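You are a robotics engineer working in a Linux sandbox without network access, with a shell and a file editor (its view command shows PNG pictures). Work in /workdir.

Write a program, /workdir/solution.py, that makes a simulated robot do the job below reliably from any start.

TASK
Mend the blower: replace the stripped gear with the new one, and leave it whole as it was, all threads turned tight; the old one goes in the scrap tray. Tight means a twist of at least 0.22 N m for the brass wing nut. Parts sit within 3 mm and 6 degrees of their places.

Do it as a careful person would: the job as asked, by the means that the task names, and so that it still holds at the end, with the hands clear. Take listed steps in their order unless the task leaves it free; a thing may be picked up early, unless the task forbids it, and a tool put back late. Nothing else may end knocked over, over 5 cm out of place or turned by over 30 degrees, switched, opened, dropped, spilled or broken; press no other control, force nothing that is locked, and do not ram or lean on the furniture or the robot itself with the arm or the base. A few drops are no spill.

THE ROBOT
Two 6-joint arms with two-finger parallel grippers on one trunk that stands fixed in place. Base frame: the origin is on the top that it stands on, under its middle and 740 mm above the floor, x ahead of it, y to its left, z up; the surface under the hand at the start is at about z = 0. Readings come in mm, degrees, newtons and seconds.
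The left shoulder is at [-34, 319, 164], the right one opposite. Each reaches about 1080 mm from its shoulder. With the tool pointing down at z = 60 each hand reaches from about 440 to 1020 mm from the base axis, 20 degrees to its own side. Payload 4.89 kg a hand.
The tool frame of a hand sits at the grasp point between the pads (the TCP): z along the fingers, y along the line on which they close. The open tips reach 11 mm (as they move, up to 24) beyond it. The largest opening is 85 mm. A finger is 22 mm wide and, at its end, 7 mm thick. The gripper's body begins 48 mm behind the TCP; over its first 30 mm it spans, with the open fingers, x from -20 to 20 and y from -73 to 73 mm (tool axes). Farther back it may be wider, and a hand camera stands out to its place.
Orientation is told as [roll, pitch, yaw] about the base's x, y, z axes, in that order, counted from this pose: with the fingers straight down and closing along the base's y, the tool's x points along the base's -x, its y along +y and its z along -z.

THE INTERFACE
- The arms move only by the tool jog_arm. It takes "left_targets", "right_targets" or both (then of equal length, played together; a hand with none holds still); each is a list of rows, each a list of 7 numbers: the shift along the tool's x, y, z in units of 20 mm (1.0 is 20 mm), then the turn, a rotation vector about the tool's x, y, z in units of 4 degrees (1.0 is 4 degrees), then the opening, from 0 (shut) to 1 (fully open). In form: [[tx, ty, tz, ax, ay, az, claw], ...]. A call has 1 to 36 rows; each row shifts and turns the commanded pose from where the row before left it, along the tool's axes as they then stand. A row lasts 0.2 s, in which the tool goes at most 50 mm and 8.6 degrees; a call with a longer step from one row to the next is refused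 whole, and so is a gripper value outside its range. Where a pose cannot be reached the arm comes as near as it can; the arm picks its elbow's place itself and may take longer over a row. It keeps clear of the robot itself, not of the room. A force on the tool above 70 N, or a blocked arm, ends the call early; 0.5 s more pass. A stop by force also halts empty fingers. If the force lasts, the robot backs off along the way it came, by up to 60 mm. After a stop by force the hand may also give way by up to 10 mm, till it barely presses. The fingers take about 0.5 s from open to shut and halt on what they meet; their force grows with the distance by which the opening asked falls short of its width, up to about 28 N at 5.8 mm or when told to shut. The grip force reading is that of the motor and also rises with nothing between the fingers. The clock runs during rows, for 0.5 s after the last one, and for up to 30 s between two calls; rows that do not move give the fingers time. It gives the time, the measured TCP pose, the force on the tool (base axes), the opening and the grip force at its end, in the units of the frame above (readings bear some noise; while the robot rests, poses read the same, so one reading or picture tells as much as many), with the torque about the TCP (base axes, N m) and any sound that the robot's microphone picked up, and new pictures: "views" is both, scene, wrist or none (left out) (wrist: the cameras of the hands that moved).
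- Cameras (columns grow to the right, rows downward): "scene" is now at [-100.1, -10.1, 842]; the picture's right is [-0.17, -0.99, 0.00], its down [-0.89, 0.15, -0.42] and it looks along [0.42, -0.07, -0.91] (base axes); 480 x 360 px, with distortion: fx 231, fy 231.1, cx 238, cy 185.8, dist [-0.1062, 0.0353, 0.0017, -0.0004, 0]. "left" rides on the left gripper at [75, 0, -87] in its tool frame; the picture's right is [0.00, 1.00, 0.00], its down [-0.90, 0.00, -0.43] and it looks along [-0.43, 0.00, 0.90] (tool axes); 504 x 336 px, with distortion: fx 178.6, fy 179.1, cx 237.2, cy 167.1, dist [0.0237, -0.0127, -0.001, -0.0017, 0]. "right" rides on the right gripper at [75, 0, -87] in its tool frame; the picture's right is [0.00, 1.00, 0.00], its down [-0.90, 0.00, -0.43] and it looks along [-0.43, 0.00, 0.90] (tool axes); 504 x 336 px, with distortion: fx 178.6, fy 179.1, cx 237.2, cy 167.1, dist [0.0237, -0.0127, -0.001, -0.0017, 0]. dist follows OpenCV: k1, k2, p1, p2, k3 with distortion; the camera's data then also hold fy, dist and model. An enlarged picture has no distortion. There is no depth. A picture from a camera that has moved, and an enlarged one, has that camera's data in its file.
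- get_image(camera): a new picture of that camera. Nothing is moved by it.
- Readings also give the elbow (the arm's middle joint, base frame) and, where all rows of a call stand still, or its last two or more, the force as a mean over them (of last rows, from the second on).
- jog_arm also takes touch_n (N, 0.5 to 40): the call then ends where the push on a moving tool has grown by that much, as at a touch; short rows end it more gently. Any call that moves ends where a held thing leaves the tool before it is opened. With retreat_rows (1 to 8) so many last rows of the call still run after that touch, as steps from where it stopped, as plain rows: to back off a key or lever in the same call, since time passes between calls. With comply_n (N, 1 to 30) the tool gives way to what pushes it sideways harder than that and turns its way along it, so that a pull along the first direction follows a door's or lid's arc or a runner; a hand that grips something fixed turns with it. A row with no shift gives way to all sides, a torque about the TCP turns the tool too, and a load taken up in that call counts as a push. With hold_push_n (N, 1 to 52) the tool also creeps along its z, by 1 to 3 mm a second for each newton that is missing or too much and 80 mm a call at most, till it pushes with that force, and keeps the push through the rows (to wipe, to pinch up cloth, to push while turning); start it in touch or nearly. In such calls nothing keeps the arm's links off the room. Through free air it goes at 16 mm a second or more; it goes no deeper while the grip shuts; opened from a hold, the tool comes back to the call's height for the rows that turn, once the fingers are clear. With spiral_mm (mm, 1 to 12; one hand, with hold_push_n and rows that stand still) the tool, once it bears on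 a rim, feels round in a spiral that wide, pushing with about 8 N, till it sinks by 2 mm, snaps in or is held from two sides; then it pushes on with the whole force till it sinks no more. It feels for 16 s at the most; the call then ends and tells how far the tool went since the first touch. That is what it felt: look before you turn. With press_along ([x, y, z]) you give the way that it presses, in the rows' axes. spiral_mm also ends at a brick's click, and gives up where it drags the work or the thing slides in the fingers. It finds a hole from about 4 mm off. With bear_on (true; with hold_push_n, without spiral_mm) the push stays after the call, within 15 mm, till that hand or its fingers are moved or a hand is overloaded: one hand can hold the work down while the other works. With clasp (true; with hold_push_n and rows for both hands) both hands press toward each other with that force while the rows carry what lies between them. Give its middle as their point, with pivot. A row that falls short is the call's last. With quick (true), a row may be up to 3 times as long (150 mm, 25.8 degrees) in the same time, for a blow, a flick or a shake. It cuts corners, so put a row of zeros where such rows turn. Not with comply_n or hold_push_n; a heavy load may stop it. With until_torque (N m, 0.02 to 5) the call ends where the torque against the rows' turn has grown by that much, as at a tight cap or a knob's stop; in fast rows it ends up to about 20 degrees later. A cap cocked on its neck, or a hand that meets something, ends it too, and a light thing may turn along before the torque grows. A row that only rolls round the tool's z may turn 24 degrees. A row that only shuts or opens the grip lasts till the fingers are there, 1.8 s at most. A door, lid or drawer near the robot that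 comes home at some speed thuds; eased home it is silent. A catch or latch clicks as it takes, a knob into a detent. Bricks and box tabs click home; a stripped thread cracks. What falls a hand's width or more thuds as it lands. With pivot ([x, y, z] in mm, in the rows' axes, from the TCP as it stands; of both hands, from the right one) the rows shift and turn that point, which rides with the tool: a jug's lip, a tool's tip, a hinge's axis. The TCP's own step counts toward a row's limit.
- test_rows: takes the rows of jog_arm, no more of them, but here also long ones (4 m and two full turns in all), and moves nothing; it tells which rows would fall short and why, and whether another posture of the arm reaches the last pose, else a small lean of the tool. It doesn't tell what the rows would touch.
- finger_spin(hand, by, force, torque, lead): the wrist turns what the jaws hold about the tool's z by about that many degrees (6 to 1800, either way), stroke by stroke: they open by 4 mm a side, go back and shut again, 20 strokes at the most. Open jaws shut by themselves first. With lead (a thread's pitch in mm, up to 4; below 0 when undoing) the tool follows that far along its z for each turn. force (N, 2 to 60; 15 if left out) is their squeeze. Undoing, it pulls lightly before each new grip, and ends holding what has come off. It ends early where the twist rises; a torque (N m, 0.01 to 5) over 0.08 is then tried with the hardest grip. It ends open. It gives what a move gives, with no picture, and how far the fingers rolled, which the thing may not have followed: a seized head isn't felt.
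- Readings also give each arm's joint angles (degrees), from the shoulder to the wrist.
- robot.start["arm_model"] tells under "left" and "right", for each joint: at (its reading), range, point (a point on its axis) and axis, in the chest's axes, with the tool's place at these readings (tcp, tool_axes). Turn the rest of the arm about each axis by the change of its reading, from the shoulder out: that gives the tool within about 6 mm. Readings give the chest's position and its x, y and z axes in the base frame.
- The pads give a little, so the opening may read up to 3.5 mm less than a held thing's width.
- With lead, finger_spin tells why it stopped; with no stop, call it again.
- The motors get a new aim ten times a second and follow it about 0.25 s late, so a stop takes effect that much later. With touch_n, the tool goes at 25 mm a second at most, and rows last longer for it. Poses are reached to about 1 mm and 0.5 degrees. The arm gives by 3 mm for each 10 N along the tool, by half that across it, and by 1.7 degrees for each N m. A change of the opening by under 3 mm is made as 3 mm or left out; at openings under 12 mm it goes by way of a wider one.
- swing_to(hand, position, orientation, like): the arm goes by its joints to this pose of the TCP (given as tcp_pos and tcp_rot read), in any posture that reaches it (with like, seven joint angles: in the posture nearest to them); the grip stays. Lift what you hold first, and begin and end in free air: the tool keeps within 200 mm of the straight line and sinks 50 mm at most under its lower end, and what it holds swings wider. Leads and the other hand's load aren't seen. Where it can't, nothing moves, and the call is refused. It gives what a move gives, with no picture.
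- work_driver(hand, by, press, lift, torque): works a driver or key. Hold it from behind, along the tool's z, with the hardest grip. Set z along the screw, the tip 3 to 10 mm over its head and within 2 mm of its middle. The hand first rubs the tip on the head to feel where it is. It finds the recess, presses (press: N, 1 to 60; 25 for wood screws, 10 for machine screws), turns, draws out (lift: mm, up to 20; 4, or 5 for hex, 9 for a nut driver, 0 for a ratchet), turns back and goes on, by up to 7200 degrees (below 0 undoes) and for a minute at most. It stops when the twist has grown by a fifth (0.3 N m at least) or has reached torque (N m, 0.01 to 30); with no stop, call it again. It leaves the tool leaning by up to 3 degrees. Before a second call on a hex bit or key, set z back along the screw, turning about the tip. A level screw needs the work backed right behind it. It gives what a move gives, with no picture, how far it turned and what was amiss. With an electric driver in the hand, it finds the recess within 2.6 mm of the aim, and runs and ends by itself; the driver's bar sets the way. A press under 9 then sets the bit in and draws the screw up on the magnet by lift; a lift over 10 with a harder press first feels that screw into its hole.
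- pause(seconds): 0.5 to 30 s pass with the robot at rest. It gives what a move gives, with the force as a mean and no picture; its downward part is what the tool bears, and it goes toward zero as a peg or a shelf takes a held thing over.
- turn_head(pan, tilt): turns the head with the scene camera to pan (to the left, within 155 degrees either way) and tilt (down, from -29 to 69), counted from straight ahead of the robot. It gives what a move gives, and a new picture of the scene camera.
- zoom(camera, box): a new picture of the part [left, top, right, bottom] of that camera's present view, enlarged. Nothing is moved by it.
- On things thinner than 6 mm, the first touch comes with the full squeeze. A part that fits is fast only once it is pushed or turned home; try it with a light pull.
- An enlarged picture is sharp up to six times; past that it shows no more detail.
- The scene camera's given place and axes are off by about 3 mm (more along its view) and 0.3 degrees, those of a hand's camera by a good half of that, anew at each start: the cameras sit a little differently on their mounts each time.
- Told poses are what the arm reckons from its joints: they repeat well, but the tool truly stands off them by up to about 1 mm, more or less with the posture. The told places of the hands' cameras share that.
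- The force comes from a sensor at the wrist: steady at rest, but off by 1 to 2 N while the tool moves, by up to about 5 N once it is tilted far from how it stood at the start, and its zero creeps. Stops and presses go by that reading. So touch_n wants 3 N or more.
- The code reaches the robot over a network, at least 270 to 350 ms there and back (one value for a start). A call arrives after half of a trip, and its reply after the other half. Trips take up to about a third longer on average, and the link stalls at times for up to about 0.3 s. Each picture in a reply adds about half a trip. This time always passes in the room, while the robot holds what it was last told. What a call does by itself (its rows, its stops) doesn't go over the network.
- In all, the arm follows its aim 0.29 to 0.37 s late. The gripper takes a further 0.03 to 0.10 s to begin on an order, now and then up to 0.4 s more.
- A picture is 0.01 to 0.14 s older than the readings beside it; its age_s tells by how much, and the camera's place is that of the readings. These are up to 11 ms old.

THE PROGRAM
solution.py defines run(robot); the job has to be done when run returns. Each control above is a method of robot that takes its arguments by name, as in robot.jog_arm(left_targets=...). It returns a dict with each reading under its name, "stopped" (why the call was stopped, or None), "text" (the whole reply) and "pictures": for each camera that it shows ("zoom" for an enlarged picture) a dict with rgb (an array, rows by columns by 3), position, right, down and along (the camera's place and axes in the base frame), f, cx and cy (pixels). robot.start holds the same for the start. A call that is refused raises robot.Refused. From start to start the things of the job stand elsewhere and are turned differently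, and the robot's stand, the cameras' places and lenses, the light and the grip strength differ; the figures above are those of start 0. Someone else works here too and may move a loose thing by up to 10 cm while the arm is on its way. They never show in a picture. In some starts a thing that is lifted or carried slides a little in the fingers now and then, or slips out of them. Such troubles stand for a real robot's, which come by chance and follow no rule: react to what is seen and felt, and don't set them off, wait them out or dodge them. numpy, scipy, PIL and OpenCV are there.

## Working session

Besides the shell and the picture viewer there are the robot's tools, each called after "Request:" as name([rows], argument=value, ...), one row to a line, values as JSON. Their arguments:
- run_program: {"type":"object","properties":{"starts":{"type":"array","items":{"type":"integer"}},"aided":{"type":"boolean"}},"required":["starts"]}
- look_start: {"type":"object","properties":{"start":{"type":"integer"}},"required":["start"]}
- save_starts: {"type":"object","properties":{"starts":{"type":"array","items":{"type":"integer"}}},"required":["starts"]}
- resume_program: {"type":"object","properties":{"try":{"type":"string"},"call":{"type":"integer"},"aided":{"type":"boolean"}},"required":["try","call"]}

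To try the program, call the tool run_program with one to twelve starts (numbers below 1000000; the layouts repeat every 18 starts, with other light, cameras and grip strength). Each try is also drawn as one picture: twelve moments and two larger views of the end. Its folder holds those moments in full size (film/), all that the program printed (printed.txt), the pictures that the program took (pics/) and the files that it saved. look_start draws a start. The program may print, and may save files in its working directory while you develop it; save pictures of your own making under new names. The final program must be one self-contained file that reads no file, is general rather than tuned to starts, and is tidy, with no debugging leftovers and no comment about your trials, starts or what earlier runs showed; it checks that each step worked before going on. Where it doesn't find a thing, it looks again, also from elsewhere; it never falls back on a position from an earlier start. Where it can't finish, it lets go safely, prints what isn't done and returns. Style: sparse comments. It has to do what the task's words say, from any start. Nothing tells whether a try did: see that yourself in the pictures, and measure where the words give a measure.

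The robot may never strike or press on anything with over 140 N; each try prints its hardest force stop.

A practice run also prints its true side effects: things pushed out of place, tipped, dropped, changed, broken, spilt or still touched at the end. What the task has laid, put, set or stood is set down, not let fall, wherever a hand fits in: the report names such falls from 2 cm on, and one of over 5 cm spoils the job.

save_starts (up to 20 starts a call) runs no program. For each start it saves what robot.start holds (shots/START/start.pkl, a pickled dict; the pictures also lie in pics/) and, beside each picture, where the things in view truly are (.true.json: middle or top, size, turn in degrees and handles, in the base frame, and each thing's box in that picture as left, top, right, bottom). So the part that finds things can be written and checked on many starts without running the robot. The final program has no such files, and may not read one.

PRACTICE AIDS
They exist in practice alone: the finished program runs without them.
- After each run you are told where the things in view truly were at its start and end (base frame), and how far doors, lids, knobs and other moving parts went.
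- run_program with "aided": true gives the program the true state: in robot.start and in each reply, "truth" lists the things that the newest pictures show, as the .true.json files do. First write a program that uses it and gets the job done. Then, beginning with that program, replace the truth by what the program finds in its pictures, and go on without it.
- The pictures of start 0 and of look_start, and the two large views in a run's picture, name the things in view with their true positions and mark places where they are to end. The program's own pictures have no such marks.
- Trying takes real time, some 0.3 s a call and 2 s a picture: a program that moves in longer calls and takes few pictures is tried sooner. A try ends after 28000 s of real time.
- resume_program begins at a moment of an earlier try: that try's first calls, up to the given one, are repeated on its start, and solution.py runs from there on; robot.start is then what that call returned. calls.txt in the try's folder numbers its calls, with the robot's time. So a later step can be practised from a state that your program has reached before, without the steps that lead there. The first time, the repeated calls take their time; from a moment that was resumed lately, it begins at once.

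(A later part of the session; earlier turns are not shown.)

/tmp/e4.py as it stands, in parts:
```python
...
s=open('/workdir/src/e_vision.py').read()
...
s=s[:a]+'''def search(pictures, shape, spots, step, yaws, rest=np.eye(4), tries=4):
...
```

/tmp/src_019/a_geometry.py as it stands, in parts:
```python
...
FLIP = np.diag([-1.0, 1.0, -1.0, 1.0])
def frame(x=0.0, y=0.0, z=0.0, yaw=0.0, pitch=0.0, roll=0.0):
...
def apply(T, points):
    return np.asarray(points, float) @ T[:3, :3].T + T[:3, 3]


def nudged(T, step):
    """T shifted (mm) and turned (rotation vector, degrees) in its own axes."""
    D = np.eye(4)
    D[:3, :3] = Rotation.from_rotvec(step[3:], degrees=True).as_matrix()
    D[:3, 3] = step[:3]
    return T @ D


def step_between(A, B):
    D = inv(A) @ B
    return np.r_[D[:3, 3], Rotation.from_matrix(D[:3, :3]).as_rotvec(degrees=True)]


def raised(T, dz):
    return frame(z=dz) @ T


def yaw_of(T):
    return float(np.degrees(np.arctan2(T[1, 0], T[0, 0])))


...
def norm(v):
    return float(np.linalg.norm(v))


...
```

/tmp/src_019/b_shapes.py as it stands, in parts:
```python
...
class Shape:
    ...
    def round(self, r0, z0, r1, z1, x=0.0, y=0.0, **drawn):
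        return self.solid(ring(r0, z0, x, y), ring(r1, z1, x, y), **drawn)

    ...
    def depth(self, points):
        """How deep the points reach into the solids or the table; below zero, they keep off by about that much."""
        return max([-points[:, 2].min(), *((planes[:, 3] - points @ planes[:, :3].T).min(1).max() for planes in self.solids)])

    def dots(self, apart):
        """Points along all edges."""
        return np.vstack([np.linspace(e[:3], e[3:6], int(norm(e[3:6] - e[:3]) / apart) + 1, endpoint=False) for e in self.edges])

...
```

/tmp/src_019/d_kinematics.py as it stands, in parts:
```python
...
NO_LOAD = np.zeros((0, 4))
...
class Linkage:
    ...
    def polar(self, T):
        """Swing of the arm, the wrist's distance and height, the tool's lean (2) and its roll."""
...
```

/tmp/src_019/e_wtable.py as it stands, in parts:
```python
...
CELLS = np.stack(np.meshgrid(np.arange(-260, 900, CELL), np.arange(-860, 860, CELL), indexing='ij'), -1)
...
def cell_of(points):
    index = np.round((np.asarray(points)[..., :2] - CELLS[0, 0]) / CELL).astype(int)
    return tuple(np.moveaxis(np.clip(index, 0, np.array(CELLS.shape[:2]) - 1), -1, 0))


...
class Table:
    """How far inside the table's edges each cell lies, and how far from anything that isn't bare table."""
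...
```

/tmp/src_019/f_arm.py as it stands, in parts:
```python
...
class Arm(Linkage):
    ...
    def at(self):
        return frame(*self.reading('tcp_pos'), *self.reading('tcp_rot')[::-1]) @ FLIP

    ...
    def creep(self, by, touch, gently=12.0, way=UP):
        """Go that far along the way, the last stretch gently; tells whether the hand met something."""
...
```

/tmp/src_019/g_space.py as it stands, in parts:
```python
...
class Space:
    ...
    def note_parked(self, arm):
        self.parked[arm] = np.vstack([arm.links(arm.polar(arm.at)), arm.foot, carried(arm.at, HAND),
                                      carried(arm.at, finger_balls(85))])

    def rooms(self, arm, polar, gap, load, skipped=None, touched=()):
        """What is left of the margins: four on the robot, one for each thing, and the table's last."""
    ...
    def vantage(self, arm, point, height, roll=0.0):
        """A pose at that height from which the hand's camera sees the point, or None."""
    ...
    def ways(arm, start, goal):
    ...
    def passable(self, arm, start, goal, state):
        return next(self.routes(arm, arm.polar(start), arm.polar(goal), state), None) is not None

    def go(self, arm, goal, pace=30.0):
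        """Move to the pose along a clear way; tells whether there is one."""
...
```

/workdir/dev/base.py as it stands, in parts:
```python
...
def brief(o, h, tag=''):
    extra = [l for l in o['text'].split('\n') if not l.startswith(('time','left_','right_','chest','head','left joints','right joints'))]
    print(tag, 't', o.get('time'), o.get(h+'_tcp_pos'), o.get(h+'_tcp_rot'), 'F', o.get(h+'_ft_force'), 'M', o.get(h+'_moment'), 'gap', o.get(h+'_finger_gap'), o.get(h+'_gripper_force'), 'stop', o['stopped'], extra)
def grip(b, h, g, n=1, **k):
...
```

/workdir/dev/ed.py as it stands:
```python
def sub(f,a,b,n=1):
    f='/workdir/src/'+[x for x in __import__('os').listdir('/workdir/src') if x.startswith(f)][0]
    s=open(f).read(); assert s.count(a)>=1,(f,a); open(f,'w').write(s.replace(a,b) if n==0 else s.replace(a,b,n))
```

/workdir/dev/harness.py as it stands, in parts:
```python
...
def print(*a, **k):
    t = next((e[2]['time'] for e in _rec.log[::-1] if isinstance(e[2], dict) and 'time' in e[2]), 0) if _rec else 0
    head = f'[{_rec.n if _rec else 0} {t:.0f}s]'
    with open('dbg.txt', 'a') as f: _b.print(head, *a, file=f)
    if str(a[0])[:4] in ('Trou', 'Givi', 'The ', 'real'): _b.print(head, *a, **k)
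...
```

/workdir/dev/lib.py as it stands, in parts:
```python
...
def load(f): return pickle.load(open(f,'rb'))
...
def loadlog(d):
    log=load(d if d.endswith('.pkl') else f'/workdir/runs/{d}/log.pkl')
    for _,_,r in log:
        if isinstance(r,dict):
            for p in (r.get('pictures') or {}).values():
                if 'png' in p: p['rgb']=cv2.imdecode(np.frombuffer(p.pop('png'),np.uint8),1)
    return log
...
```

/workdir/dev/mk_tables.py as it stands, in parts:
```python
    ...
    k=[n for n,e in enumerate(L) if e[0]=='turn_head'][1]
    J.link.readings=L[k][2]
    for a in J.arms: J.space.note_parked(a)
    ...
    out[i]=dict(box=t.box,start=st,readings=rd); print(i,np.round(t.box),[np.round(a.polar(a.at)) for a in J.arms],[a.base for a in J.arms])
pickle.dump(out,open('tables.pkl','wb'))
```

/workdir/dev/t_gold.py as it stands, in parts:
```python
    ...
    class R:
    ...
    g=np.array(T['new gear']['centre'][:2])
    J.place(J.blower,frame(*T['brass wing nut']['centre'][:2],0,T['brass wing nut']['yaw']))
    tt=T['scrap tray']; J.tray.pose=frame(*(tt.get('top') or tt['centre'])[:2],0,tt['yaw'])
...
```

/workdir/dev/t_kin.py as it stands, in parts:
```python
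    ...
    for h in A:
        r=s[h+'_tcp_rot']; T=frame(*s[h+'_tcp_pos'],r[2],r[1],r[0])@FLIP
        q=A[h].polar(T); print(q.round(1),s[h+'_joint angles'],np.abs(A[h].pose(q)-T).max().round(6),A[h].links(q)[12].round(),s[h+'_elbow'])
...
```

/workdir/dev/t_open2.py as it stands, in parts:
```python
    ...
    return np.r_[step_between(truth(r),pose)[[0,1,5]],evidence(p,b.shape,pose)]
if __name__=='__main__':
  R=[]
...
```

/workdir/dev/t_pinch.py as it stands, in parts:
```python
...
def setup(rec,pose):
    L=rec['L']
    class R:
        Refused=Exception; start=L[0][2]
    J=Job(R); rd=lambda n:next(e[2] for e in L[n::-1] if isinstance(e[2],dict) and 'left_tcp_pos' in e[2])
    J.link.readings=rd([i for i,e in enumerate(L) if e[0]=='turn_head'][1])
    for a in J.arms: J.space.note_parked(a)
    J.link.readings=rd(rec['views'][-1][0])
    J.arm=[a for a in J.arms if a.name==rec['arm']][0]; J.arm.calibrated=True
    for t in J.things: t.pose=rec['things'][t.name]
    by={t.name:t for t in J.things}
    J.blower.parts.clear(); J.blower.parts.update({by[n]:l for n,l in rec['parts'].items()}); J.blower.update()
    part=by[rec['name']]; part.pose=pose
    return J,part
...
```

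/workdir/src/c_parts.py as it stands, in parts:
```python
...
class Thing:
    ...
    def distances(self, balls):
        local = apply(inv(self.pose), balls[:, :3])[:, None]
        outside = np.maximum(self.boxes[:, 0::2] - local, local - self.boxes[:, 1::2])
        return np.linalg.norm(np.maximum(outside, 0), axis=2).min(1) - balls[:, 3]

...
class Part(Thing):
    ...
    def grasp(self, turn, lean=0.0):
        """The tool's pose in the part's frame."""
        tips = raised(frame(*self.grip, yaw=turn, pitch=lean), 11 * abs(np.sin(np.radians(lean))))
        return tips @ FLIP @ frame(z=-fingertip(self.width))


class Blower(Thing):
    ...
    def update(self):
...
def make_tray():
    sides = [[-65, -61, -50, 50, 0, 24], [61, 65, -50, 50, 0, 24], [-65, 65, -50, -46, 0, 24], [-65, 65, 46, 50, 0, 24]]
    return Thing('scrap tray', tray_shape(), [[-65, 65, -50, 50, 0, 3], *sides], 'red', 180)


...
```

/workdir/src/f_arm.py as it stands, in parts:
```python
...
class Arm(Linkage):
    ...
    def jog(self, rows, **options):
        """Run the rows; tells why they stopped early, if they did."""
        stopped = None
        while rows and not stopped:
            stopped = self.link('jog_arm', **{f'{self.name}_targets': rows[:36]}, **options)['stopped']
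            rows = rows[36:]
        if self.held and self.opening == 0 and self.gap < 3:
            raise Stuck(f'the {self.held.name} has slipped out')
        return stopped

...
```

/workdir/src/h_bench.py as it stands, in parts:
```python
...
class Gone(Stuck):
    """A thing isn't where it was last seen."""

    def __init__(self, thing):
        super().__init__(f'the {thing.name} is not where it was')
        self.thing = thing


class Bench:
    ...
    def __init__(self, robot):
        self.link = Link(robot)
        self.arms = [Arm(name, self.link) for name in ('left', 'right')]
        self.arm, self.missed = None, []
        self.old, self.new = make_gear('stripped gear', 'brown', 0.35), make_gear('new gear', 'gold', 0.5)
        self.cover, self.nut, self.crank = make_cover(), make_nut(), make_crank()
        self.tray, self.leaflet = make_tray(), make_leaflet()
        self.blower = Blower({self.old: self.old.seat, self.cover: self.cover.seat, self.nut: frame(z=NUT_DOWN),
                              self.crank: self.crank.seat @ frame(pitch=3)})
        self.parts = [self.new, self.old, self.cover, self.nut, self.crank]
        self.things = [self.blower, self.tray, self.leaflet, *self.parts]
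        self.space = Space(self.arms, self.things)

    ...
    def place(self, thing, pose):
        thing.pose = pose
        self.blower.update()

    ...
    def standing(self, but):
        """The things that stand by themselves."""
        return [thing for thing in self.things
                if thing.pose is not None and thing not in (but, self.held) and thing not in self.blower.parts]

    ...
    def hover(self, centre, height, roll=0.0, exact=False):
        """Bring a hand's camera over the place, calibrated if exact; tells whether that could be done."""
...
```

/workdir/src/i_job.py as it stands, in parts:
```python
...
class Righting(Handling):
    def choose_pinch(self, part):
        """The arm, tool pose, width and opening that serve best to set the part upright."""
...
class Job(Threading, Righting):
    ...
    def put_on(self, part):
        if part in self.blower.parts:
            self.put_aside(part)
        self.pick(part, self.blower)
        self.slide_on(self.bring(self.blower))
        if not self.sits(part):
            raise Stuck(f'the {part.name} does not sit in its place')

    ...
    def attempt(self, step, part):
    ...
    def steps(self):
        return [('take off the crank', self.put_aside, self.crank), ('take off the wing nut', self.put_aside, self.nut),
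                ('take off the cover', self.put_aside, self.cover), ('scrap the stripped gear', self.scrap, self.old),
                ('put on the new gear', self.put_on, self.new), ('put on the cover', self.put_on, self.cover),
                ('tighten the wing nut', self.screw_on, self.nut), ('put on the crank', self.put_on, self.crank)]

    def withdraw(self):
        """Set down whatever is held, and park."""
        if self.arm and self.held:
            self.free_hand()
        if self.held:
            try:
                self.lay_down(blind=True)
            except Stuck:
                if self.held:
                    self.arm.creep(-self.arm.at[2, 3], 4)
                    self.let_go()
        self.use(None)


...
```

```bash
cd /workdir/dev && cat > fuzz.py <<'EOF'
from lib import *
import io,contextlib,copy,traceback
from multiprocessing import Pool
LAY=load('lay.pkl'); TB=load('tables.pkl')
class Fake:
    Refused=KeyboardInterrupt
    def __init__(s,i): s.start=TB[i]['start']; s.r=copy.deepcopy(TB[i]['readings']); s.rows=0
    def test_rows(s,**k): return {'text':'ok'}
    def jog_arm(s,**k):
        for arm in s.job.arms:
            rows=k.get(arm.name+'_targets')
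            if rows:
                T=arm.at
                for r in rows: T=nudged(T,np.array(r[:6])*[20,20,20,4,4,4]); s.rows+=1
                s.r=dict(s.r); s.r[arm.name+'_tcp_pos']=T[:3,3]; s.r[arm.name+'_tcp_rot']=Rotation.from_matrix((T@FLIP)[:3,:3]).as_euler('ZYX',degrees=True)[::-1]
                s.r[arm.name+'_finger_gap']=rows[-1][6]*85 or s.width
        return dict(s.r,stopped=None)
class Sim(Job):
    def sight(s,thing,reach=0):
        if thing in s.true: 
            if norm(step_between(thing.pose,s.true[thing])[:3])>25: raise Gone(thing)
            s.place(thing,s.true.pop(thing))
    def seek(s,thing):
        s.hover(apply(thing.pose,thing.middle)[:2],290); thing.lost=thing.astray=False
        if thing in s.true: s.place(thing,s.true.pop(thing))
    def sight_held(s): pass
    def sight_on_blower(s,part,turned=0): return s.blower.parts[part]
    def calibrate(s,thing):
        arm=s.arm; top=max(thing.shape.corners[:,2].max(),60); arm.opening=85; n=0
        for roll,above in ((-100,45),(0,95),(100,45)):
            pose=s.space.vantage(arm,apply(thing.pose,thing.shape.corners.mean(0)),top+above,roll)
            if pose is not None and s.space.go(arm,pose): s.sight(thing); n+=1
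        if n<3: print('NOTE calib views',n,thing.name,arm.name)
        arm.calibrated=n>1
    def lower(s,goal,gently=20,beyond=8): s.arm.creep(goal[2,3]-s.arm.at[2,3],6); return 0.0
    def unscrew(s): s.arm.creep(8,6)
    def run_down(s): s.arm.creep(-8,6); return True
    def tighten(s): pass
    def pinch_up(s,part):
        print('NOTE pinch',part.name)
        c=s.choose_pinch(part); s.link.robot.width=c[2]; s.choose_pinch=lambda p:c
        try: super().pinch_up(part)
        finally: del s.choose_pinch
    def meddle(s,thing):
        if s.rng.random()<s.rate and thing not in s.blower.parts and thing is not s.blower and thing not in s.true:
            for _ in range(50):
                a=s.rng.uniform(0,2*np.pi); d=s.rng.uniform(40,100)
                P=frame(d*np.cos(a),d*np.sin(a))@thing.pose
                if ok(s,thing,P,8): s.true[thing]=P; print('NOTE moved',thing.name,np.round(P[:2,3])); return
    def take_hold(s,part,*a): s.link.robot.width=part.width; s.meddle(part); super().take_hold(part,*a)
    def bring(s,t): s.meddle(t); return super().bring(t)
def ok(J,thing,P,m):
    pts=apply(P,np.vstack([thing.corners,thing.shape.dots(15)])); pts=pts[pts[:,2]<90]; b=np.c_[pts,np.zeros(len(pts))]
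    return (J.space.table.within[cell_of(pts)].min()>20 and J.base[cell_of(pts)].min()>m and all(o.distances(b).min()>m and
        thing_d(thing,P,o)>m for o in J.standing(thing)))
def thing_d(thing,P,o):
    old,thing.pose=thing.pose,P; pts=apply(o.pose,o.corners); d=thing.distances(np.c_[pts,np.zeros(len(pts))]).min(); thing.pose=old; return d
def make(i,seed):
    rng=np.random.default_rng(1000*seed+i); T=LAY[i]; R=Fake(i); J=R.job=Sim(R); J.link.readings=R.r; J.true={}; J.rng=rng; J.rate=0.25*(seed>0)
    for a in J.arms: J.space.note_parked(a)
    t=J.space.table=Table.__new__(Table); t.within=Table.depth(CELLS,TB[i]['box'])
    J.base=np.minimum(np.linalg.norm(CELLS,axis=2)-60,np.min([np.linalg.norm(CELLS-a.base[:2],axis=2)-95 for a in J.arms],0))
    l=T['leaflet']; J.leaflet.pose=frame(*l['centre'][:2],0,l['yaw']+90)@frame(-96.5)
    tr=T['scrap tray']
    for thing,c,yaw,d,dy in ((J.blower,T['brass wing nut']['centre'],T['brass wing nut']['yaw'],70,35),(J.tray,tr.get('top') or tr['centre'],tr['yaw'],60,20),(J.new,T['new gear']['centre'],T['new gear']['yaw'],80,30)):
        for k in range(300):
            f=(seed>0)*(1+k/100); P=frame(*(np.array(c[:2])+f*rng.uniform(-d,d,2)),0,yaw+f*rng.uniform(-dy,dy))
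            if not seed or ok(J,thing,P,25): break
        J.place(thing,P)
    pts=np.c_[CELLS.reshape(-1,2),np.full(CELLS.size//2,10.0),np.zeros(CELLS.size//2)]
    t.bare=np.min([t.within,J.base,*(o.distances(pts).reshape(t.within.shape)-8 for o in (J.leaflet,J.blower,J.tray))],0)
    return J
def one(a):
    J=make(*a); f=io.StringIO(); t0=time.time(); res='ok'
    where=' '.join(f'{x.name[:3]} {np.round(x.pose[:2,3]).astype(int)} {yaw_of(x.pose):.0f}' for x in (J.blower,J.tray,J.new))
    with contextlib.redirect_stdout(f):
        try:
            for n,step,part in J.steps(): J.attempt(step,part)
            n='withdraw'; J.withdraw()
        except Stuck as e: res=f'FAIL {n}: {e}'
        except Exception: res='BUG '+traceback.format_exc()
    o=f.getvalue(); open(f'/tmp/fz_{a[0]}_{a[1]}.txt','w').write(where+'\n'+o)
    L=o.split('\n')
    notes=[l for l in L if l.startswith(('Trouble','NOTE')) and 'where it was' not in l and 'moved' not in l]
    leans=[l[7:].replace("'",'') for l in L if l.startswith('choose') and (l.endswith('None') or abs(int(l.split(',')[2]))>8)]
    print(a,res,f'{time.time()-t0:.0f}s rows {J.link.robot.rows}',where if res!='ok' else '',list(dict.fromkeys(notes)) or '',list(dict.fromkeys(leans))[:4] or '',flush=True)
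if __name__=='__main__':
    jobs=[tuple(map(int,x.split(','))) for x in sys.argv[1:] if ',' in x]+[(i,int(s)) for s in sys.argv[1:] if ',' not in s for i in range(18)]
    with Pool(2) as P: P.map(one,jobs,1)
EOF
OMP_NUM_THREADS=1 OPENBLAS_NUM_THREADS=1 timeout 570 python fuzz.py 0
```

```text
(1, 0) ok 2s rows 935   
(0, 0) ok 3s rows 964   
(3, 0) ok 4s rows 1017   
(2, 0) ok 5s rows 996   
(5, 0) ok 3s rows 867   
(4, 0) ok 4s rows 1051   
(6, 0) ok 4s rows 1063   
(8, 0) ok 6s rows 884   
(9, 0) ok 4s rows 1023   
(10, 0) ok 6s rows 1094   ['new gear blower None', 'new gear None (right, 80, 15, 61)']
(11, 0) ok 3s rows 952   
(12, 0) ok 3s rows 994   
(13, 0) ok 5s rows 972   
(14, 0) ok 4s rows 960   
(15, 0) ok 3s rows 994   
(16, 0) ok 3s rows 931   
(7, 0) ok 46s rows 1120   ['new gear blower None', 'new gear None (left, 340, -22, 156)']
(17, 0) ok 3s rows 935   
```

```bash
cd /workdir/dev && cat /tmp/fz_7_0.txt | grep -v "  go" | head -40; cat > /tmp/w.py <<'EOF'
exec(open('/workdir/dev/fuzz.py').read().split("if __name__")[0])
J=make(7,0)
for p in (J.crank,J.nut,J.cover,J.old): del J.blower.parts[p]; p.pose=None
J.blower.update()
part=J.new; arm=J.arms[1]
print([t.name for t in J.things])
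for lean in (0,8,15,22,30):
    best=[]
    for turn in part.turns:
        g=part.grasp(turn,lean); 
        r=np.min([J.space.rooms(arm,arm.polar(T),42,NO_LOAD,part,[part]) for T in (part.pose@g,raised(part.pose@g,85))],0)
        best.append((r[:-1].min(),turn,r))
    best.sort(key=lambda b:-b[0])
    for b in best[:2]:
        g=part.grasp(b[1],lean)
        print(lean,b[1],np.round(b[2][:7]),np.round(arm.polar(part.pose@g)),J.space.passable(arm,arm.at,raised(part.pose@g,85),(42,NO_LOAD,None)))
EOF
python /tmp/w.py
```

```text
blo [ 194 -203] -77 scr [177 270] -90 new [ 265 -528] -92
choose crank None ('left', 0, 0, 40)
  gripped crank 19.9 [ 0.2 -0.3  0.2] [0.04 0.02 0.02] [-0.  0. -0.  0. -0.  0.]
  laid crank 0.0
choose wing nut None ('left', 90, 0, 6)
  gripped wing nut 41.6 [ 0.2 -0.3  0.2] [0.04 0.02 0.02] [ 0. -0. -0.  0. -0. -0.]
  laid wing nut 0.0
choose cover None ('left', 0, 0, 0)
  gripped cover 26.0 [ 0.2 -0.3  0.2] [0.04 0.02 0.02] [ 0. -0. -0.  0.  0.  0.]
  laid cover 0.0
choose stripped gear scrap tray ('right', 180, 0, 43)
  gripped stripped gear 24.0 [0.  0.1 0.6] [-0.01  0.    0.  ] [ 0.  0.  0.  0.  0. -0.]
  in tray 0.0
choose new gear blower None
choose new gear None ('left', 340, -22, 156)
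choose new gear None ('left', 340, -22, 156)
  gripped new gear 24.0 [ 0.2 -0.3  0.2] [0.04 0.02 0.02] [ 0.  0. -0. -0.  0. -0.]
  laid new gear 0.0
choose new gear blower ('left', 340, 0, 0)
  gripped new gear 24.0 [ 0.2 -0.3  0.2] [0.04 0.02 0.02] [ 0. -0. -0.  0. -0. -0.]
  lowered new gear 0.0 [ 0.2 -0.3  0.2] [0.04 0.02 0.02] [-0. -0.  0. -0. -0.  0.]
choose cover blower ('left', 0, 0, 0)
  gripped cover 26.0 [ 0.2 -0.3  0.2] [0.04 0.02 0.02] [ 0. -0.  0.  0. -0. -0.]
  lowered cover 0.0 [ 0.2 -0.3  0.2] [0.04 0.02 0.02] [0. 0. 0. 0. 0. 0.]
choose wing nut blower ('left', 90, 0, 6)
  gripped wing nut 41.6 [ 0.2 -0.3  0.2] [0.04 0.02 0.02] [ 0.  0. -0.  0.  0.  0.]
  lowered wing nut 0.0 [ 0.2 -0.3  0.2] [0.04 0.02 0.02] [ 0. -0. -0.  0.  0. -0.]
choose wing nut None ('left', 90, 0, 6)
  gripped wing nut 41.6 [ 0.2 -0.3  0.2] [0.04 0.02 0.02] [ 0. -0. -0.  0.  0. -0.]
choose crank blower ('left', 0, 0, 0)
  gripped crank 19.9 [ 0.2 -0.3  0.2] [0.04 0.02 0.02] [ 0.  0. -0. -0.  0. -0.]
  lowered crank 0.0 [ 0.2 -0.3  0.2] [0.04 0.02 0.02] [ 0. -0.  0.  0.  0.  0.]Traceback (most recent call last):
  File "/tmp/w.py", line 1, in <module>
    exec(open('/workdir/dev/fuzz.py').read().split("if __name__")[0])
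    ~~~~^^^^^^^^^^^^^^^^^^^^^^^^^^^^^^^^^^^^^^^^^^^^^^^^^^^^^^^^^^^^^
  File "<string>", line 1, in <module>
ModuleNotFoundError: No module named 'lib'
```

```bash
cd /workdir/dev && PYTHONPATH=. python /tmp/w.py; python - <<'EOF'
from lib import *
L=loadlog('019_start7')
k=[n for n,e in enumerate(L) if e[0]=='turn_head'][1]
im=L[k][2]['pictures']['scene']['rgb'][...,::-1]
cv2.imwrite('/tmp/m.png',cv2.resize(im,None,fx=2,fy=2,interpolation=cv2.INTER_CUBIC))
EOF
```

```text
Traceback (most recent call last):
  File "/tmp/w.py", line 1, in <module>
    exec(open('/workdir/dev/fuzz.py').read().split("if __name__")[0])
    ~~~~^^^^^^^^^^^^^^^^^^^^^^^^^^^^^^^^^^^^^^^^^^^^^^^^^^^^^^^^^^^^^
  File "<string>", line 1, in <module>
  File "/workdir/dev/lib.py", line 2, in <module>
    for _f in sorted(glob.glob('/workdir/src/*.py')): exec(compile(open(_f).read(), _f, 'exec'))
                                                      ~~~~^^^^^^^^^^^^^^^^^^^^^^^^^^^^^^^^^^^^^^
  File "/workdir/src/a_geometry.py", line 5, in <module>
    import cv2
ModuleNotFoundError: No module named 'cv2'
```

View /tmp/m.png

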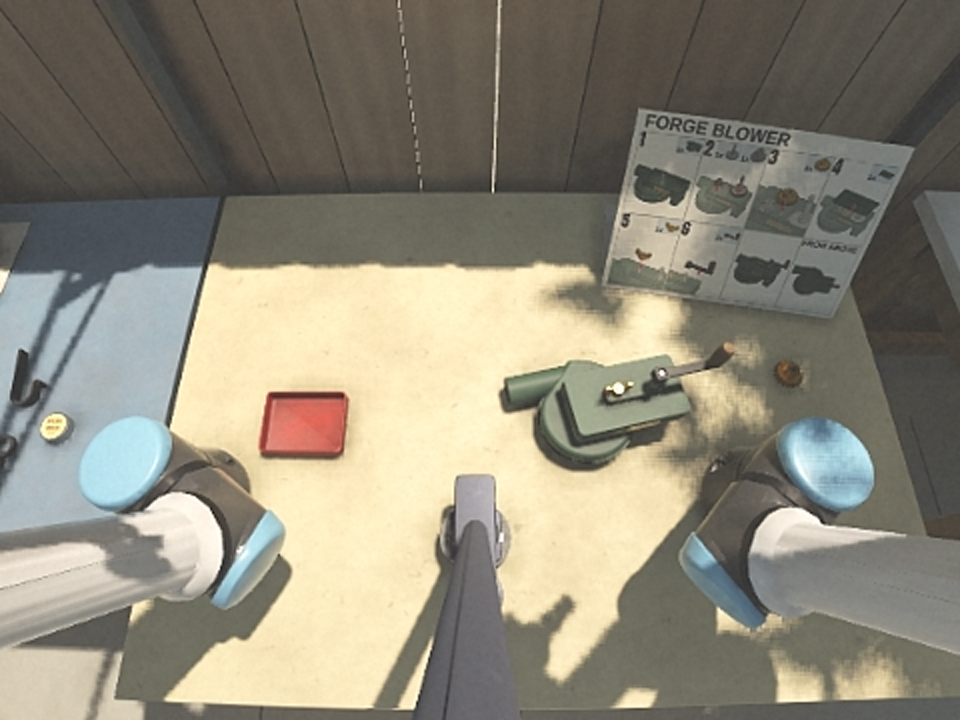

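```bash
cd /workdir/dev && cp /tmp/w.py t_w.py && python t_w.py
```

```text
['blower', 'scrap tray', 'leaflet', 'new gear', 'stripped gear', 'cover', 'wing nut', 'crank']
0 0 [-1000. -1000. -1000. -1000. -1000. -1000. -1000.] [-63. 189. 117.  -0.   0.  29.] False
0 20 [-1000. -1000. -1000. -1000. -1000. -1000. -1000.] [-63. 189. 117.  -0.   0.   9.] False
8 40 [ 11.  98. 101. 303.   6. 484.  79.] [-61. 230. 116.  -1.   8.  -9.] False
8 60 [ 23.  95. 102. 303.  -0. 483.  87.] [-58. 233. 116.  -4.   7. -26.] False
15 20 [ 16.  95. 136. 329.  15. 501.  70.] [-66. 252. 111.   2.  15.   7.] False
15 0 [  6.  73. 110. 323.  23. 499.  73.] [-71. 233. 111.   5.  14.  22.] False
22 20 [ 31.  96. 179. 364.  16. 504.  65.] [-66. 281. 101.   2.  22.   6.] False
22 0 [ 15.  72. 147. 355.  27. 517.  71.] [-73. 257. 101.   7.  21.  20.] False
30 0 [ 27.  67. 193. 397.  31. 527.  68.] [-76. 283.  87.   9.  29.  19.] False
30 20 [ 50.  96. 227. 408.  17. 505.  59.] [-67. 313.  87.   3.  30.   6.] False
```

```bash
cd /workdir && grep -n "" runs/019_start25/dbg.txt | sed -n '/choose new gear/,/lowered new/p' | grep -v "ranks\|stroke\|twist\|  go " | cut -c1-170 | head -70; echo;  grep -n "" runs/019_start7/dbg.txt | sed -n '/choose new gear/,/lowered new/p' | grep -v "ranks\|stroke\|twist\|  go " | cut -c1-170 | head -40; python - <<'EOF'
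import pickle
s=pickle.load(open('/workdir/shots/0/start.pkl','rb'))
print(s['arm_model']['right']['range'])
EOF
```

```text
152:[261 811s] choose new gear blower ('left', 260, -22, 118)
155:[266 846s]   sight new gear [-8.15 -6.16  0.25 -0.    0.02 -0.33] 0.48
156:[270 854s]   sight new gear [ 0.16  0.39  0.53 -0.01  0.01  0.03] 0.48
157:[273 861s]   gripped new gear 24.0 [0.  0.7 1.3] [-0.05 -0.01  0.04] [ 0.15 -0.11 -0.06 -0.01 -0.08 -0.19]
158:[274 862s] Trouble DROP new gear [333.  -5.  42.]
159:[276 866s] Trouble: the new gear has slipped out.
164:[287 886s] inspect new gear [ 263. -535.    0.] 7 -> [ 264. -528.   14.] tilt 0 0.47
165:[287 886s] truth new gear err [-0.7 -0.7  0.6] true tilt 0 found 0
166:[287 886s] file new gear seated False stands True free True [332.  -4. -54.   0.   0.  85.]
167:[287 886s] choose new gear blower ('left', 240, -22, 131)
169:[290 921s]   sight new gear [-0.37 -0.76  0.14 -0.02  0.01 -0.04] 0.52
170:[294 929s]   sight new gear [-0.11  0.04  0.46 -0.01  0.02  0.01] 0.53
171:[297 935s]   gripped new gear 21.9 [-0.3  0.7  3.1] [-0.07 -0.03  0.01] [-0.16 -0.5  -0.68  0.09 -0.06 -0.5 ]
172:[297 935s] Trouble: the new gear is not where it was.
174:[303 944s] find new gear left [ 262. -526.] 35 -> [ 263. -529.] 11 0.53
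175:[303 944s] choose new gear blower ('left', 260, -22, 136)
177:[306 972s]   sight new gear [ 0.4   0.57  0.25 -0.02  0.   -0.07] 0.51
178:[310 980s]   sight new gear [ 0.   -0.06  0.35 -0.01  0.02 -0.11] 0.48
179:[315 988s]   gripped new gear 24.0 [0.2 0.9 1.5] [-0.02 -0.03  0.02] [-0.12 -0.13 -0.59  0.11 -0.06 -0.18]
180:[316 990s] Trouble: the new gear has slipped out.
185:[327 1010s] inspect new gear [ 264. -535.    0.] 7 -> [ 264. -528.   14.] tilt 0 0.48
186:[327 1010s] truth new gear err [-1.  -0.1  0.7] true tilt 0 found 0
187:[327 1010s] file new gear seated False stands True free True [333.  -5. -54.   0.   0.  88.]
188:[327 1010s] choose new gear blower ('left', 260, -22, 135)
190:[330 1045s]   sight new gear [-0.21 -0.71  0.17 -0.01 -0.   -0.16] 0.52
191:[333 1051s]   sight new gear [ 0.4   0.03  0.42 -0.01  0.02 -0.02] 0.47
192:[336 1058s]   gripped new gear 24.0 [0.6 1.5 1.6] [-0.08  0.01  0.  ] [ 0.09  0.55 -0.03 -0.03  0.23  0.22]
193:[338 1060s]   held new gear [ 1.08  0.14 -0.72  0.03 -0.31 -0.35] 0.46 0 0 0 24.0
195:[341 1066s]   held new gear [ 0.58 -0.26  1.41 -0.61  0.17 -3.76] 0.49 0 0 0 24.0
196:[342 1066s]   sight blower [ 0.88 -1.13 -0.01 -0.02  0.08 -0.2 ] 0.47
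197:[345 1078s]   lowered new gear 10.52 [ 0.5  1.2 -1.2] [-0.07  0.08 -0.01] [-3.81  0.49 -9.8  -0.08  0.09 -0.32]

119:[209 520s] choose new gear blower ('left', 240, -22, 156)
122:[214 557s]   sight new gear [-1.19  2.59 -0.   -0.    0.02 -0.01] 0.5
123:[217 564s]   sight new gear [ 0.34 -0.06  0.27 -0.02  0.02  0.13] 0.44
124:[220 570s]   gripped new gear 22.4 [ 0.5  0.3 -0.2] [-0.03  0.02  0.02] [-0.05  0.05 -0.1  -0.11  0.04  0.02]
125:[222 572s]   held new gear [ 0.6   0.01 -0.47 -0.27  0.08 -1.58] 0.51 0 0 0 22.4
127:[224 575s] Trouble DROP new gear [234.  -5. 216.]
128:[226 579s] Trouble: the new gear has slipped out.
133:[236 601s] inspect new gear [ 241. -434.    0.] 2 -> [ 240. -432.   12.] tilt 0 0.41
134:[236 601s] truth new gear err [-0.1 -0.  -0.8] true tilt 0 found 0
135:[236 601s] file new gear seated False stands True free True [234.  -9. -55.   0.   0.  78.]
136:[236 601s] choose new gear blower ('left', 220, -8, 36)
138:[239 624s]   sight new gear [ 0.84  0.2   0.09 -0.01  0.01  0.1 ] 0.45
139:[243 631s]   sight new gear [ 0.12 -0.04  0.14  0.01  0.   -0.03] 0.47
140:[246 637s]   gripped new gear 22.4 [-0.5 -0.3  0.4] [-0.07  0.01  0.  ] [ 0.2   0.54 -0.74  0.16  0.   -0.23]
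141:[248 639s]   held new gear [ 0.63 -0.1   0.17 -0.56 -0.35 -6.45] 0.52 0 0 0 22.4
143:[251 644s]   held new gear [ 0.01 -0.12 -0.06 -0.29  0.2  -0.2 ] 0.53 0 0 0 22.4
144:[252 644s]   sight blower [-0.35 -0.43 -0.07 -0.    0.07  0.07] 0.38
145:[258 661s]   lowered new gear 0.48 [-0.8 -1.4 -1.7] [-0.02 -0.08  0.03] [ 0.64  0.11 -0.58  0.19  0.1   0.05]
[[-170.0, 170.0], [-95.0, 112.0], [0.0, 0.0], [2.0, 164.0], [-66.0, 273.0], [-170.0, 170.0], [-175.0, 175.0]]
```

```bash
cd /workdir && cat > /tmp/e1.py <<'EOF'
import sys; sys.path.insert(0,'/workdir/dev')
from ed import sub
sub('c_', '''    def grasp(self, turn, lean=0.0):''', '''    def fills(self, gap):
        """Whether the fingers' gap tells of a proper grip; the pads give a little."""
        return -3.8 < gap - self.width < 2.5

    def grasp(self, turn, lean=0.0):''')
sub('i_', "if abs(arm.gap - part.width) > 2:", "if not part.fills(arm.gap):")
sub('h_', "abs(arm.gap - part.width) > 3:", "not part.fills(arm.gap):")
EOF
python /tmp/e1.py; grep -h "gripped" runs/01[5-9]*/dbg.txt | sed 's/.*gripped //; s/ \[.*//' | sort | uniq -c; grep -h "stroke" runs/01[5-9]*/dbg.txt | sed 's/.*\] //' | awk '{print $1}' | sort | uniq -c; cd dev;  OMP_NUM_THREADS=1 OPENBLAS_NUM_THREADS=1 timeout 560 python fuzz.py 1 2
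```

```text
     29 cover 25.9
     30 cover 26.0
     11 cover 26.1
      2 crank 19.8
     22 crank 19.9
     39 crank 20.0
      6 crank 20.1
      1 new gear 0.0
      1 new gear 21.9
      1 new gear 22.0
      1 new gear 22.1
      6 new gear 22.2
      1 new gear 22.3
      5 new gear 22.4
      1 new gear 22.9
      1 new gear 23.1
      4 new gear 23.2
      3 new gear 23.3
      2 new gear 23.6
      3 new gear 23.9
     14 new gear 24.0
      4 new gear 24.1
      1 stripped gear 22.0
      1 stripped gear 22.2
      1 stripped gear 22.4
      1 stripped gear 23.7
      8 stripped gear 23.9
     19 stripped gear 24.0
      8 stripped gear 24.1
      3 stripped gear 24.2
      8 wing nut 41.4
     29 wing nut 41.5
     50 wing nut 41.6
     11 wing nut 41.7
     62 41.4
    203 41.5
    414 41.6
     99 41.7
     28 41.9
     55 42.0
     17 42.1
      3 42.2
(1, 1) ok 3s rows 982   
(0, 1) ok 5s rows 1244  ['NOTE pinch wing nut'] ['wing nut blower None', 'wing nut None None']
(2, 1) ok 5s rows 1104   
(3, 1) ok 7s rows 1060   ['new gear blower None', 'new gear None (right, 60, 15, 61)']
(4, 1) ok 4s rows 980   
(6, 1) ok 5s rows 965   
(5, 1) ok 20s rows 981   
(8, 1) ok 5s rows 987   
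(9, 1) ok 14s rows 1058   
(10, 1) ok 7s rows 1200   ['new gear blower None', 'new gear None (right, 20, 15, 70)']
(11, 1) ok 5s rows 1067   
(12, 1) ok 3s rows 976   
(13, 1) ok 5s rows 984   
(14, 1) ok 4s rows 884   
(15, 1) ok 5s rows 945   
(16, 1) ok 3s rows 974   
(17, 1) ok 4s rows 1038   
(0, 2) FAIL put on the new gear: no clear way to park the left arm 33s rows 563 blo [ 232 -195] -117 scr [328 338] -99 new [ 364 -438] -106 ['Trouble: no clear way to park the left arm.'] 
(1, 2) ok 3s rows 965   
(2, 2) ok 5s rows 1039   
(3, 2) ok 8s rows 1373   ['new gear blower None', 'new gear None (right, 100, 15, 63)']
(4, 2) ok 5s rows 981   
(7, 1) ok 130s rows 1119   ['new gear blower None', 'new gear None (left, 340, -22, 128)']
(5, 2) ok 3s rows 899   
(6, 2) ok 5s rows 1018   
(8, 2) ok 5s rows 1019   
(9, 2) ok 4s rows 988   
(10, 2) ok 10s rows 1115   ['new gear blower None', 'new gear None (right, 200, -15, 71)']
(11, 2) ok 4s rows 1047   
(12, 2) ok 6s rows 1304  ['Trouble: the scrap tray is out of reach.'] 
(13, 2) ok 4s rows 1044   
(14, 2) ok 3s rows 1021   
(15, 2) ok 4s rows 935   
(16, 2) ok 4s rows 1105   
(17, 2) ok 3s rows 1120   ['cover blower None', 'cover None (right, 180, 22, 132)']
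```

```bash
cd /workdir/dev; cat /tmp/fz_0_2.txt | head -40; echo; grep -v "  go\|gripped\|laid\|lowered" /tmp/fz_0_1.txt; echo;  grep -v "  go\|gripped\|laid\|lowered" /tmp/fz_17_2.txt
```

```text
blo [ 232 -195] -117 scr [328 338] -99 new [ 364 -438] -106
choose crank None ('left', 0, 0, 41)
  go left [ 207. -243.  228.] [  66.  665.  306.   -0.    0. -100.] 2 685
  go left [ 207. -243.  278.] [ 66. 665. 356.  -0.   0.  -0.] 2 278
  go left [ 207. -243.  228.] [ 66. 665. 306.  -0.   0. 100.] 2 278
  go left [ 205. -248.  237.] [ 67. 680. 315.  -2.   2. -50.] 2 237
  gripped crank 19.9 [ 0.3 -0.1 -0.3] [ 0.02  0.01 -0.01] [-0.  0. -0.  0.  0. -0.]
  go left [343.  81. 113.] [ 32. 443. 190.   0.   5.   2.] 2 237
  laid crank 0.0
choose wing nut None ('left', 90, 0, 6)
  go left [ 232. -195.  214.] [ 62. 624. 292.  -0.   0.  35.] 2 214
  gripped wing nut 41.6 [ 0.3 -0.1 -0.3] [ 0.02  0.01 -0.01] [-0. -0. -0.  0.  0. -0.]
  go left [500. -40. 112.] [ 34. 622. 190.  -0.   0.   4.] 2 222
  laid wing nut 0.0
choose cover None ('left', 0, 0, 1)
  go left [ 211. -235.  198.] [ 66. 659. 276.  -0.   0. -52.] 2 198
  gripped cover 26.0 [ 0.3 -0.1 -0.3] [ 0.02  0.01 -0.01] [ 0. -0. -0.  0.  0. -0.]
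  go left [602. 127. 116.] [ 16. 601. 194.  -0.   0. -14.] 4 240
  laid cover 0.0
choose stripped gear scrap tray ('left', 0, 0, 1)
  go left [ 232. -195.  177.] [ 62. 624. 255.  -0.   0. -55.] 2 177
  gripped stripped gear 24.0 [ 0.3 -0.1 -0.3] [ 0.02  0.01 -0.01] [-0. -0.  0.  0.  0. -0.]
  go left [331. 359. 127.] [-16. 244. 205.  -0.   0.   5.] 4 180
  in tray 0.0
choose new gear blower ('left', 40, -8, 74)
NOTE moved new gear [ 322. -392.]
  go left [ 362. -435.  125.] [ 62. 863. 200.   1.  -8.  -4.] 4 240
Trouble: the new gear is not where it was.
Trouble: no clear way to park the left arm.
Trouble: no clear way to park the left arm.
Trouble: no clear way to park the left arm.
Trouble: no clear way to park the left arm.
Trouble: no clear way to park the left arm.
Trouble: no clear way to park the left arm.
Trouble: no clear way to park the left arm.
Trouble: no clear way to park the left arm.

blo [ 224 -202] -86 scr [291 323] -102 new [ 255 -383] -105
choose crank None ('left', 0, 0, 40)
choose wing nut None ('left', 90, 0, 6)
choose cover None ('left', 0, 0, 0)
choose stripped gear scrap tray ('left', 0, 8, 32)
  in tray 0.0
choose new gear blower ('left', 60, 0, 8)
choose cover blower ('left', 0, 0, 0)
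NOTE moved cover [484. 244.]
Trouble: the cover is not where it was.
choose cover blower ('left', 0, 0, 0)
choose wing nut blower ('left', 90, 0, 6)
NOTE moved wing nut [459.  57.]
Trouble: the wing nut is not where it was.
choose wing nut blower None
choose wing nut None None
NOTE pinch wing nut
pinch wing nut left [0. 0.] 18 13 hope 0 grip 8 cost 9
  pinched wing nut 18.5 18.453333333333347 [ 0.3 -0.1 -0.3] [-0.  0.  0.  0.  0. -0.]
choose wing nut blower ('left', 90, 0, 8)
NOTE moved wing nut [464. 181.]
Trouble: the wing nut is not where it was.
choose wing nut blower ('left', 90, 0, 9)
choose wing nut None ('left', 90, 0, 6)
choose crank blower ('left', 0, 0, 0)
NOTE moved crank [372.  97.]
Trouble: the crank is not where it was.
choose crank blower ('left', 0, 0, 0)
NOTE moved crank [427. 118.]
Trouble: the crank is not where it was.
choose crank blower ('left', 0, 0, 0)

blo [286 -82] -16 scr [  9 152] 17 new [ 452 -214] -68
choose crank None ('left', 0, 0, 40)
choose wing nut None ('left', 270, 0, 6)
choose cover None ('left', 0, 0, 1)
choose stripped gear scrap tray ('left', 0, 0, 1)
  in tray 0.0
choose new gear blower ('left', 0, 0, 1)
NOTE moved new gear [ 369. -243.]
Trouble: the new gear is not where it was.
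choose new gear blower ('left', 20, 0, 1)
choose cover blower ('left', 0, 0, 13)
NOTE moved cover [ -64. -212.]
Trouble: the cover is not where it was.
choose cover blower None
choose cover None ('right', 180, 22, 132)
choose cover None ('right', 180, 22, 132)
choose cover blower ('right', 180, 0, 9)
choose wing nut blower ('left', 270, 0, 31)
choose wing nut None ('left', 270, 0, 6)
choose crank blower ('left', 0, 0, 1)
```

```bash
cd /workdir/dev; cat > t_w.py <<'EOF'
exec(open('/workdir/dev/fuzz.py').read().split("if __name__")[0])
J=make(0,2)
with contextlib.redirect_stdout(io.StringIO()):
    for n,step,part in J.steps()[:4]: J.attempt(step,part)
    try: J.put_on(J.new)
    except Stuck: pass
arm=J.arm; S=J.space; arm.opening=85
start=arm.polar(arm.at); goal=arm.PARK
print(start, S.rooms(arm,start,*arm.state))
for way in S.ways(arm,start,goal):
    worst=np.full(13,1000.); at=None
    for a,b in zip(way,way[1:]):
        for t in np.linspace(0,1,30):
            r=S.rooms(arm,a+(b-a)*t,*arm.state)
            if r[:-1].min()<worst[:-1].min(): at=a+(b-a)*t
            worst=np.minimum(worst,r)
    print([np.round(w[:3]).tolist() for w in way[1:-1]],np.round(worst[:7]),np.round(at))
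print(S.vantage(arm,J.new.pose[:2,3],290))
EOF
python t_w.py
```

```text
[ 61.87 863.29 200.42   0.56  -7.98  -4.05] [ 97.1  473.79  57.34 135.8  131.89 231.92 114.98  72.33 247.72 367.5  310.72 271.82 197.2 ]
[] [ 97. 185.  57. 133. 107. 221. 115.] [ 62. 863. 200.   1.  -8.  -4.]
[[62.0, 863.0, 208.0], [45.0, 100.0, 763.0]] [ 97. 185.  57. 134. 112. 221. 115.] [ 62. 863. 200.   1.  -8.  -4.]
[[62.0, 863.0, 258.0], [45.0, 100.0, 763.0]] [ 97. 185.  57. 136. 132. 221. 115.] [ 62. 863. 258.   1.  -8.  -4.]
[[62.0, 843.0, 318.0], [45.0, 100.0, 763.0]] [ 97. 185.  57. 136. 132. 221. 115.] [ 62. 863. 200.   1.  -8.  -4.]
[[62.0, 783.0, 408.0], [45.0, 100.0, 763.0]] [ 97. 185.  57. 134. 132. 221. 115.] [ 62. 863. 200.   1.  -8.  -4.]
[[62.0, 723.0, 508.0], [45.0, 100.0, 763.0]] [ 97. 185.  57. 111. 132. 221. 115.] [ 62. 863. 200.   1.  -8.  -4.]
[[62.0, 863.0, 208.0], [62.0, 420.0, 208.0], [45.0, 400.0, 763.0], [45.0, 100.0, 763.0]] [-1000. -1000. -1000. -1000. -1000. -1000. -1000.] [ 45. 400. 763.   0.   0.   0.]
[[62.0, 863.0, 208.0], [62.0, 600.0, 208.0], [45.0, 400.0, 763.0], [45.0, 100.0, 763.0]] [-1000. -1000. -1000. -1000. -1000. -1000. -1000.] [ 45. 400. 763.   0.   0.   0.]
[[62.0, 863.0, 208.0], [62.0, 320.0, 208.0], [45.0, 320.0, 763.0], [45.0, 100.0, 763.0]] [ 97. 185. -15.  94. -17. 221. 115.] [ 62. 620. 208.   1.  -8.  -4.]
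[[62.0, 843.0, 318.0], [62.0, 420.0, 318.0], [45.0, 400.0, 763.0], [45.0, 100.0, 763.0]] [-1000. -1000. -1000. -1000. -1000. -1000. -1000.] [ 46. 401. 748.   0.  -0.  -0.]
[[62.0, 843.0, 318.0], [62.0, 600.0, 318.0], [45.0, 400.0, 763.0], [45.0, 100.0, 763.0]] [-1000. -1000. -1000. -1000. -1000. -1000. -1000.] [ 46. 407. 748.   0.  -0.  -0.]
[[62.0, 843.0, 318.0], [62.0, 320.0, 318.0], [45.0, 320.0, 763.0], [45.0, 100.0, 763.0]] [ 97. 185.  19. 118.  73. 221. 115.] [ 62. 320. 318.   1.  -8.  -4.]
[[62.0, 783.0, 408.0], [62.0, 420.0, 408.0], [45.0, 400.0, 763.0], [45.0, 100.0, 763.0]] [-1000. -1000. -1000. -1000. -1000. -1000. -1000.] [ 46. 401. 751.   0.  -0.  -0.]
[[62.0, 783.0, 408.0], [62.0, 600.0, 408.0], [45.0, 400.0, 763.0], [45.0, 100.0, 763.0]] [-1000. -1000. -1000. -1000. -1000. -1000. -1000.] [ 46. 407. 751.   0.  -0.  -0.]
[[62.0, 783.0, 408.0], [62.0, 320.0, 408.0], [45.0, 320.0, 763.0], [45.0, 100.0, 763.0]] [ 97. 185.  55. 125. 132. 221. 115.] [ 62. 320. 408.   1.  -8.  -4.]
[[62.0, 783.0, 408.0], [62.0, 420.0, 508.0], [45.0, 400.0, 763.0], [45.0, 100.0, 763.0]] [-1000. -1000. -1000. -1000. -1000. -1000. -1000.] [ 46. 401. 754.   0.  -0.  -0.]
[[62.0, 783.0, 408.0], [62.0, 600.0, 508.0], [45.0, 400.0, 763.0], [45.0, 100.0, 763.0]] [-1000. -1000. -1000. -1000. -1000. -1000. -1000.] [ 46. 414. 745.   0.  -1.  -0.]
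[[62.0, 783.0, 408.0], [62.0, 320.0, 508.0], [45.0, 320.0, 763.0], [45.0, 100.0, 763.0]] [ 97. 185.  57. 115. 132. 221. 115.] [ 62. 863. 200.   1.  -8.  -4.]
[[62.0, 783.0, 408.0], [62.0, 250.0, 638.0], [45.0, 250.0, 763.0], [45.0, 100.0, 763.0]] [ 97. 185.  57. 110. 132. 221. 115.] [ 62. 863. 200.   1.  -8.  -4.]
[[62.0, 783.0, 408.0], [62.0, 100.0, 763.0], [45.0, 100.0, 763.0], [45.0, 100.0, 763.0]] [ 97. 185.  57. 104. 132. 221. 115.] [ 62. 863. 200.   1.  -8.  -4.]
[[62.0, 863.0, 258.0], [50.0, 329.0, 594.0]] [ 97. 185.  57. 136. 132. 221. 115.] [ 62. 863. 258.   1.  -8.  -4.]
[[57.0, 634.0, 369.0], [45.0, 100.0, 763.0]] [ 97. 185.  57. 133. 107. 221. 115.] [ 62. 863. 200.   1.  -8.  -4.]
[[57.0, 634.0, 369.0], [50.0, 329.0, 594.0]] [ 97. 185.  57. 133. 107. 221. 115.] [ 62. 863. 200.   1.  -8.  -4.]
[[62.0, 843.0, 318.0], [50.0, 329.0, 594.0]] [ 97. 185.  57. 136. 132. 221. 115.] [ 62. 863. 200.   1.  -8.  -4.]
[[57.0, 634.0, 369.0], [45.0, 100.0, 763.0]] [ 97. 185.  57. 133. 107. 221. 115.] [ 62. 863. 200.   1.  -8.  -4.]
[[57.0, 634.0, 369.0], [50.0, 329.0, 594.0]] [ 97. 185.  57. 133. 107. 221. 115.] [ 62. 863. 200.   1.  -8.  -4.]
[[62.0, 783.0, 408.0], [50.0, 329.0, 594.0]] [ 97. 185.  57. 134. 132. 221. 115.] [ 62. 863. 200.   1.  -8.  -4.]
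[[57.0, 634.0, 408.0], [45.0, 100.0, 763.0]] [ 97. 185.  57. 134. 124. 221. 115.] [ 62. 863. 200.   1.  -8.  -4.]
[[57.0, 634.0, 408.0], [50.0, 329.0, 594.0]] [ 97. 185.  57. 134. 124. 221. 115.] [ 62. 863. 200.   1.  -8.  -4.]
[[62.0, 723.0, 508.0], [50.0, 329.0, 594.0]] [ 97. 185.  57. 111. 132. 221. 115.] [ 62. 863. 200.   1.  -8.  -4.]
[[57.0, 634.0, 508.0], [45.0, 100.0, 763.0]] [ 97. 185.  57. 135. 131. 221. 115.] [ 62. 863. 200.   1.  -8.  -4.]
[[57.0, 634.0, 508.0], [50.0, 329.0, 594.0]] [ 97. 185.  57. 135. 131. 221. 115.] [ 62. 863. 200.   1.  -8.  -4.]
[[  -0.47    0.88    0.    313.83]
 [   0.88    0.47    0.   -338.38]
 [   0.      0.     -1.    290.  ]
 [   0.      0.      0.      1.  ]]
```

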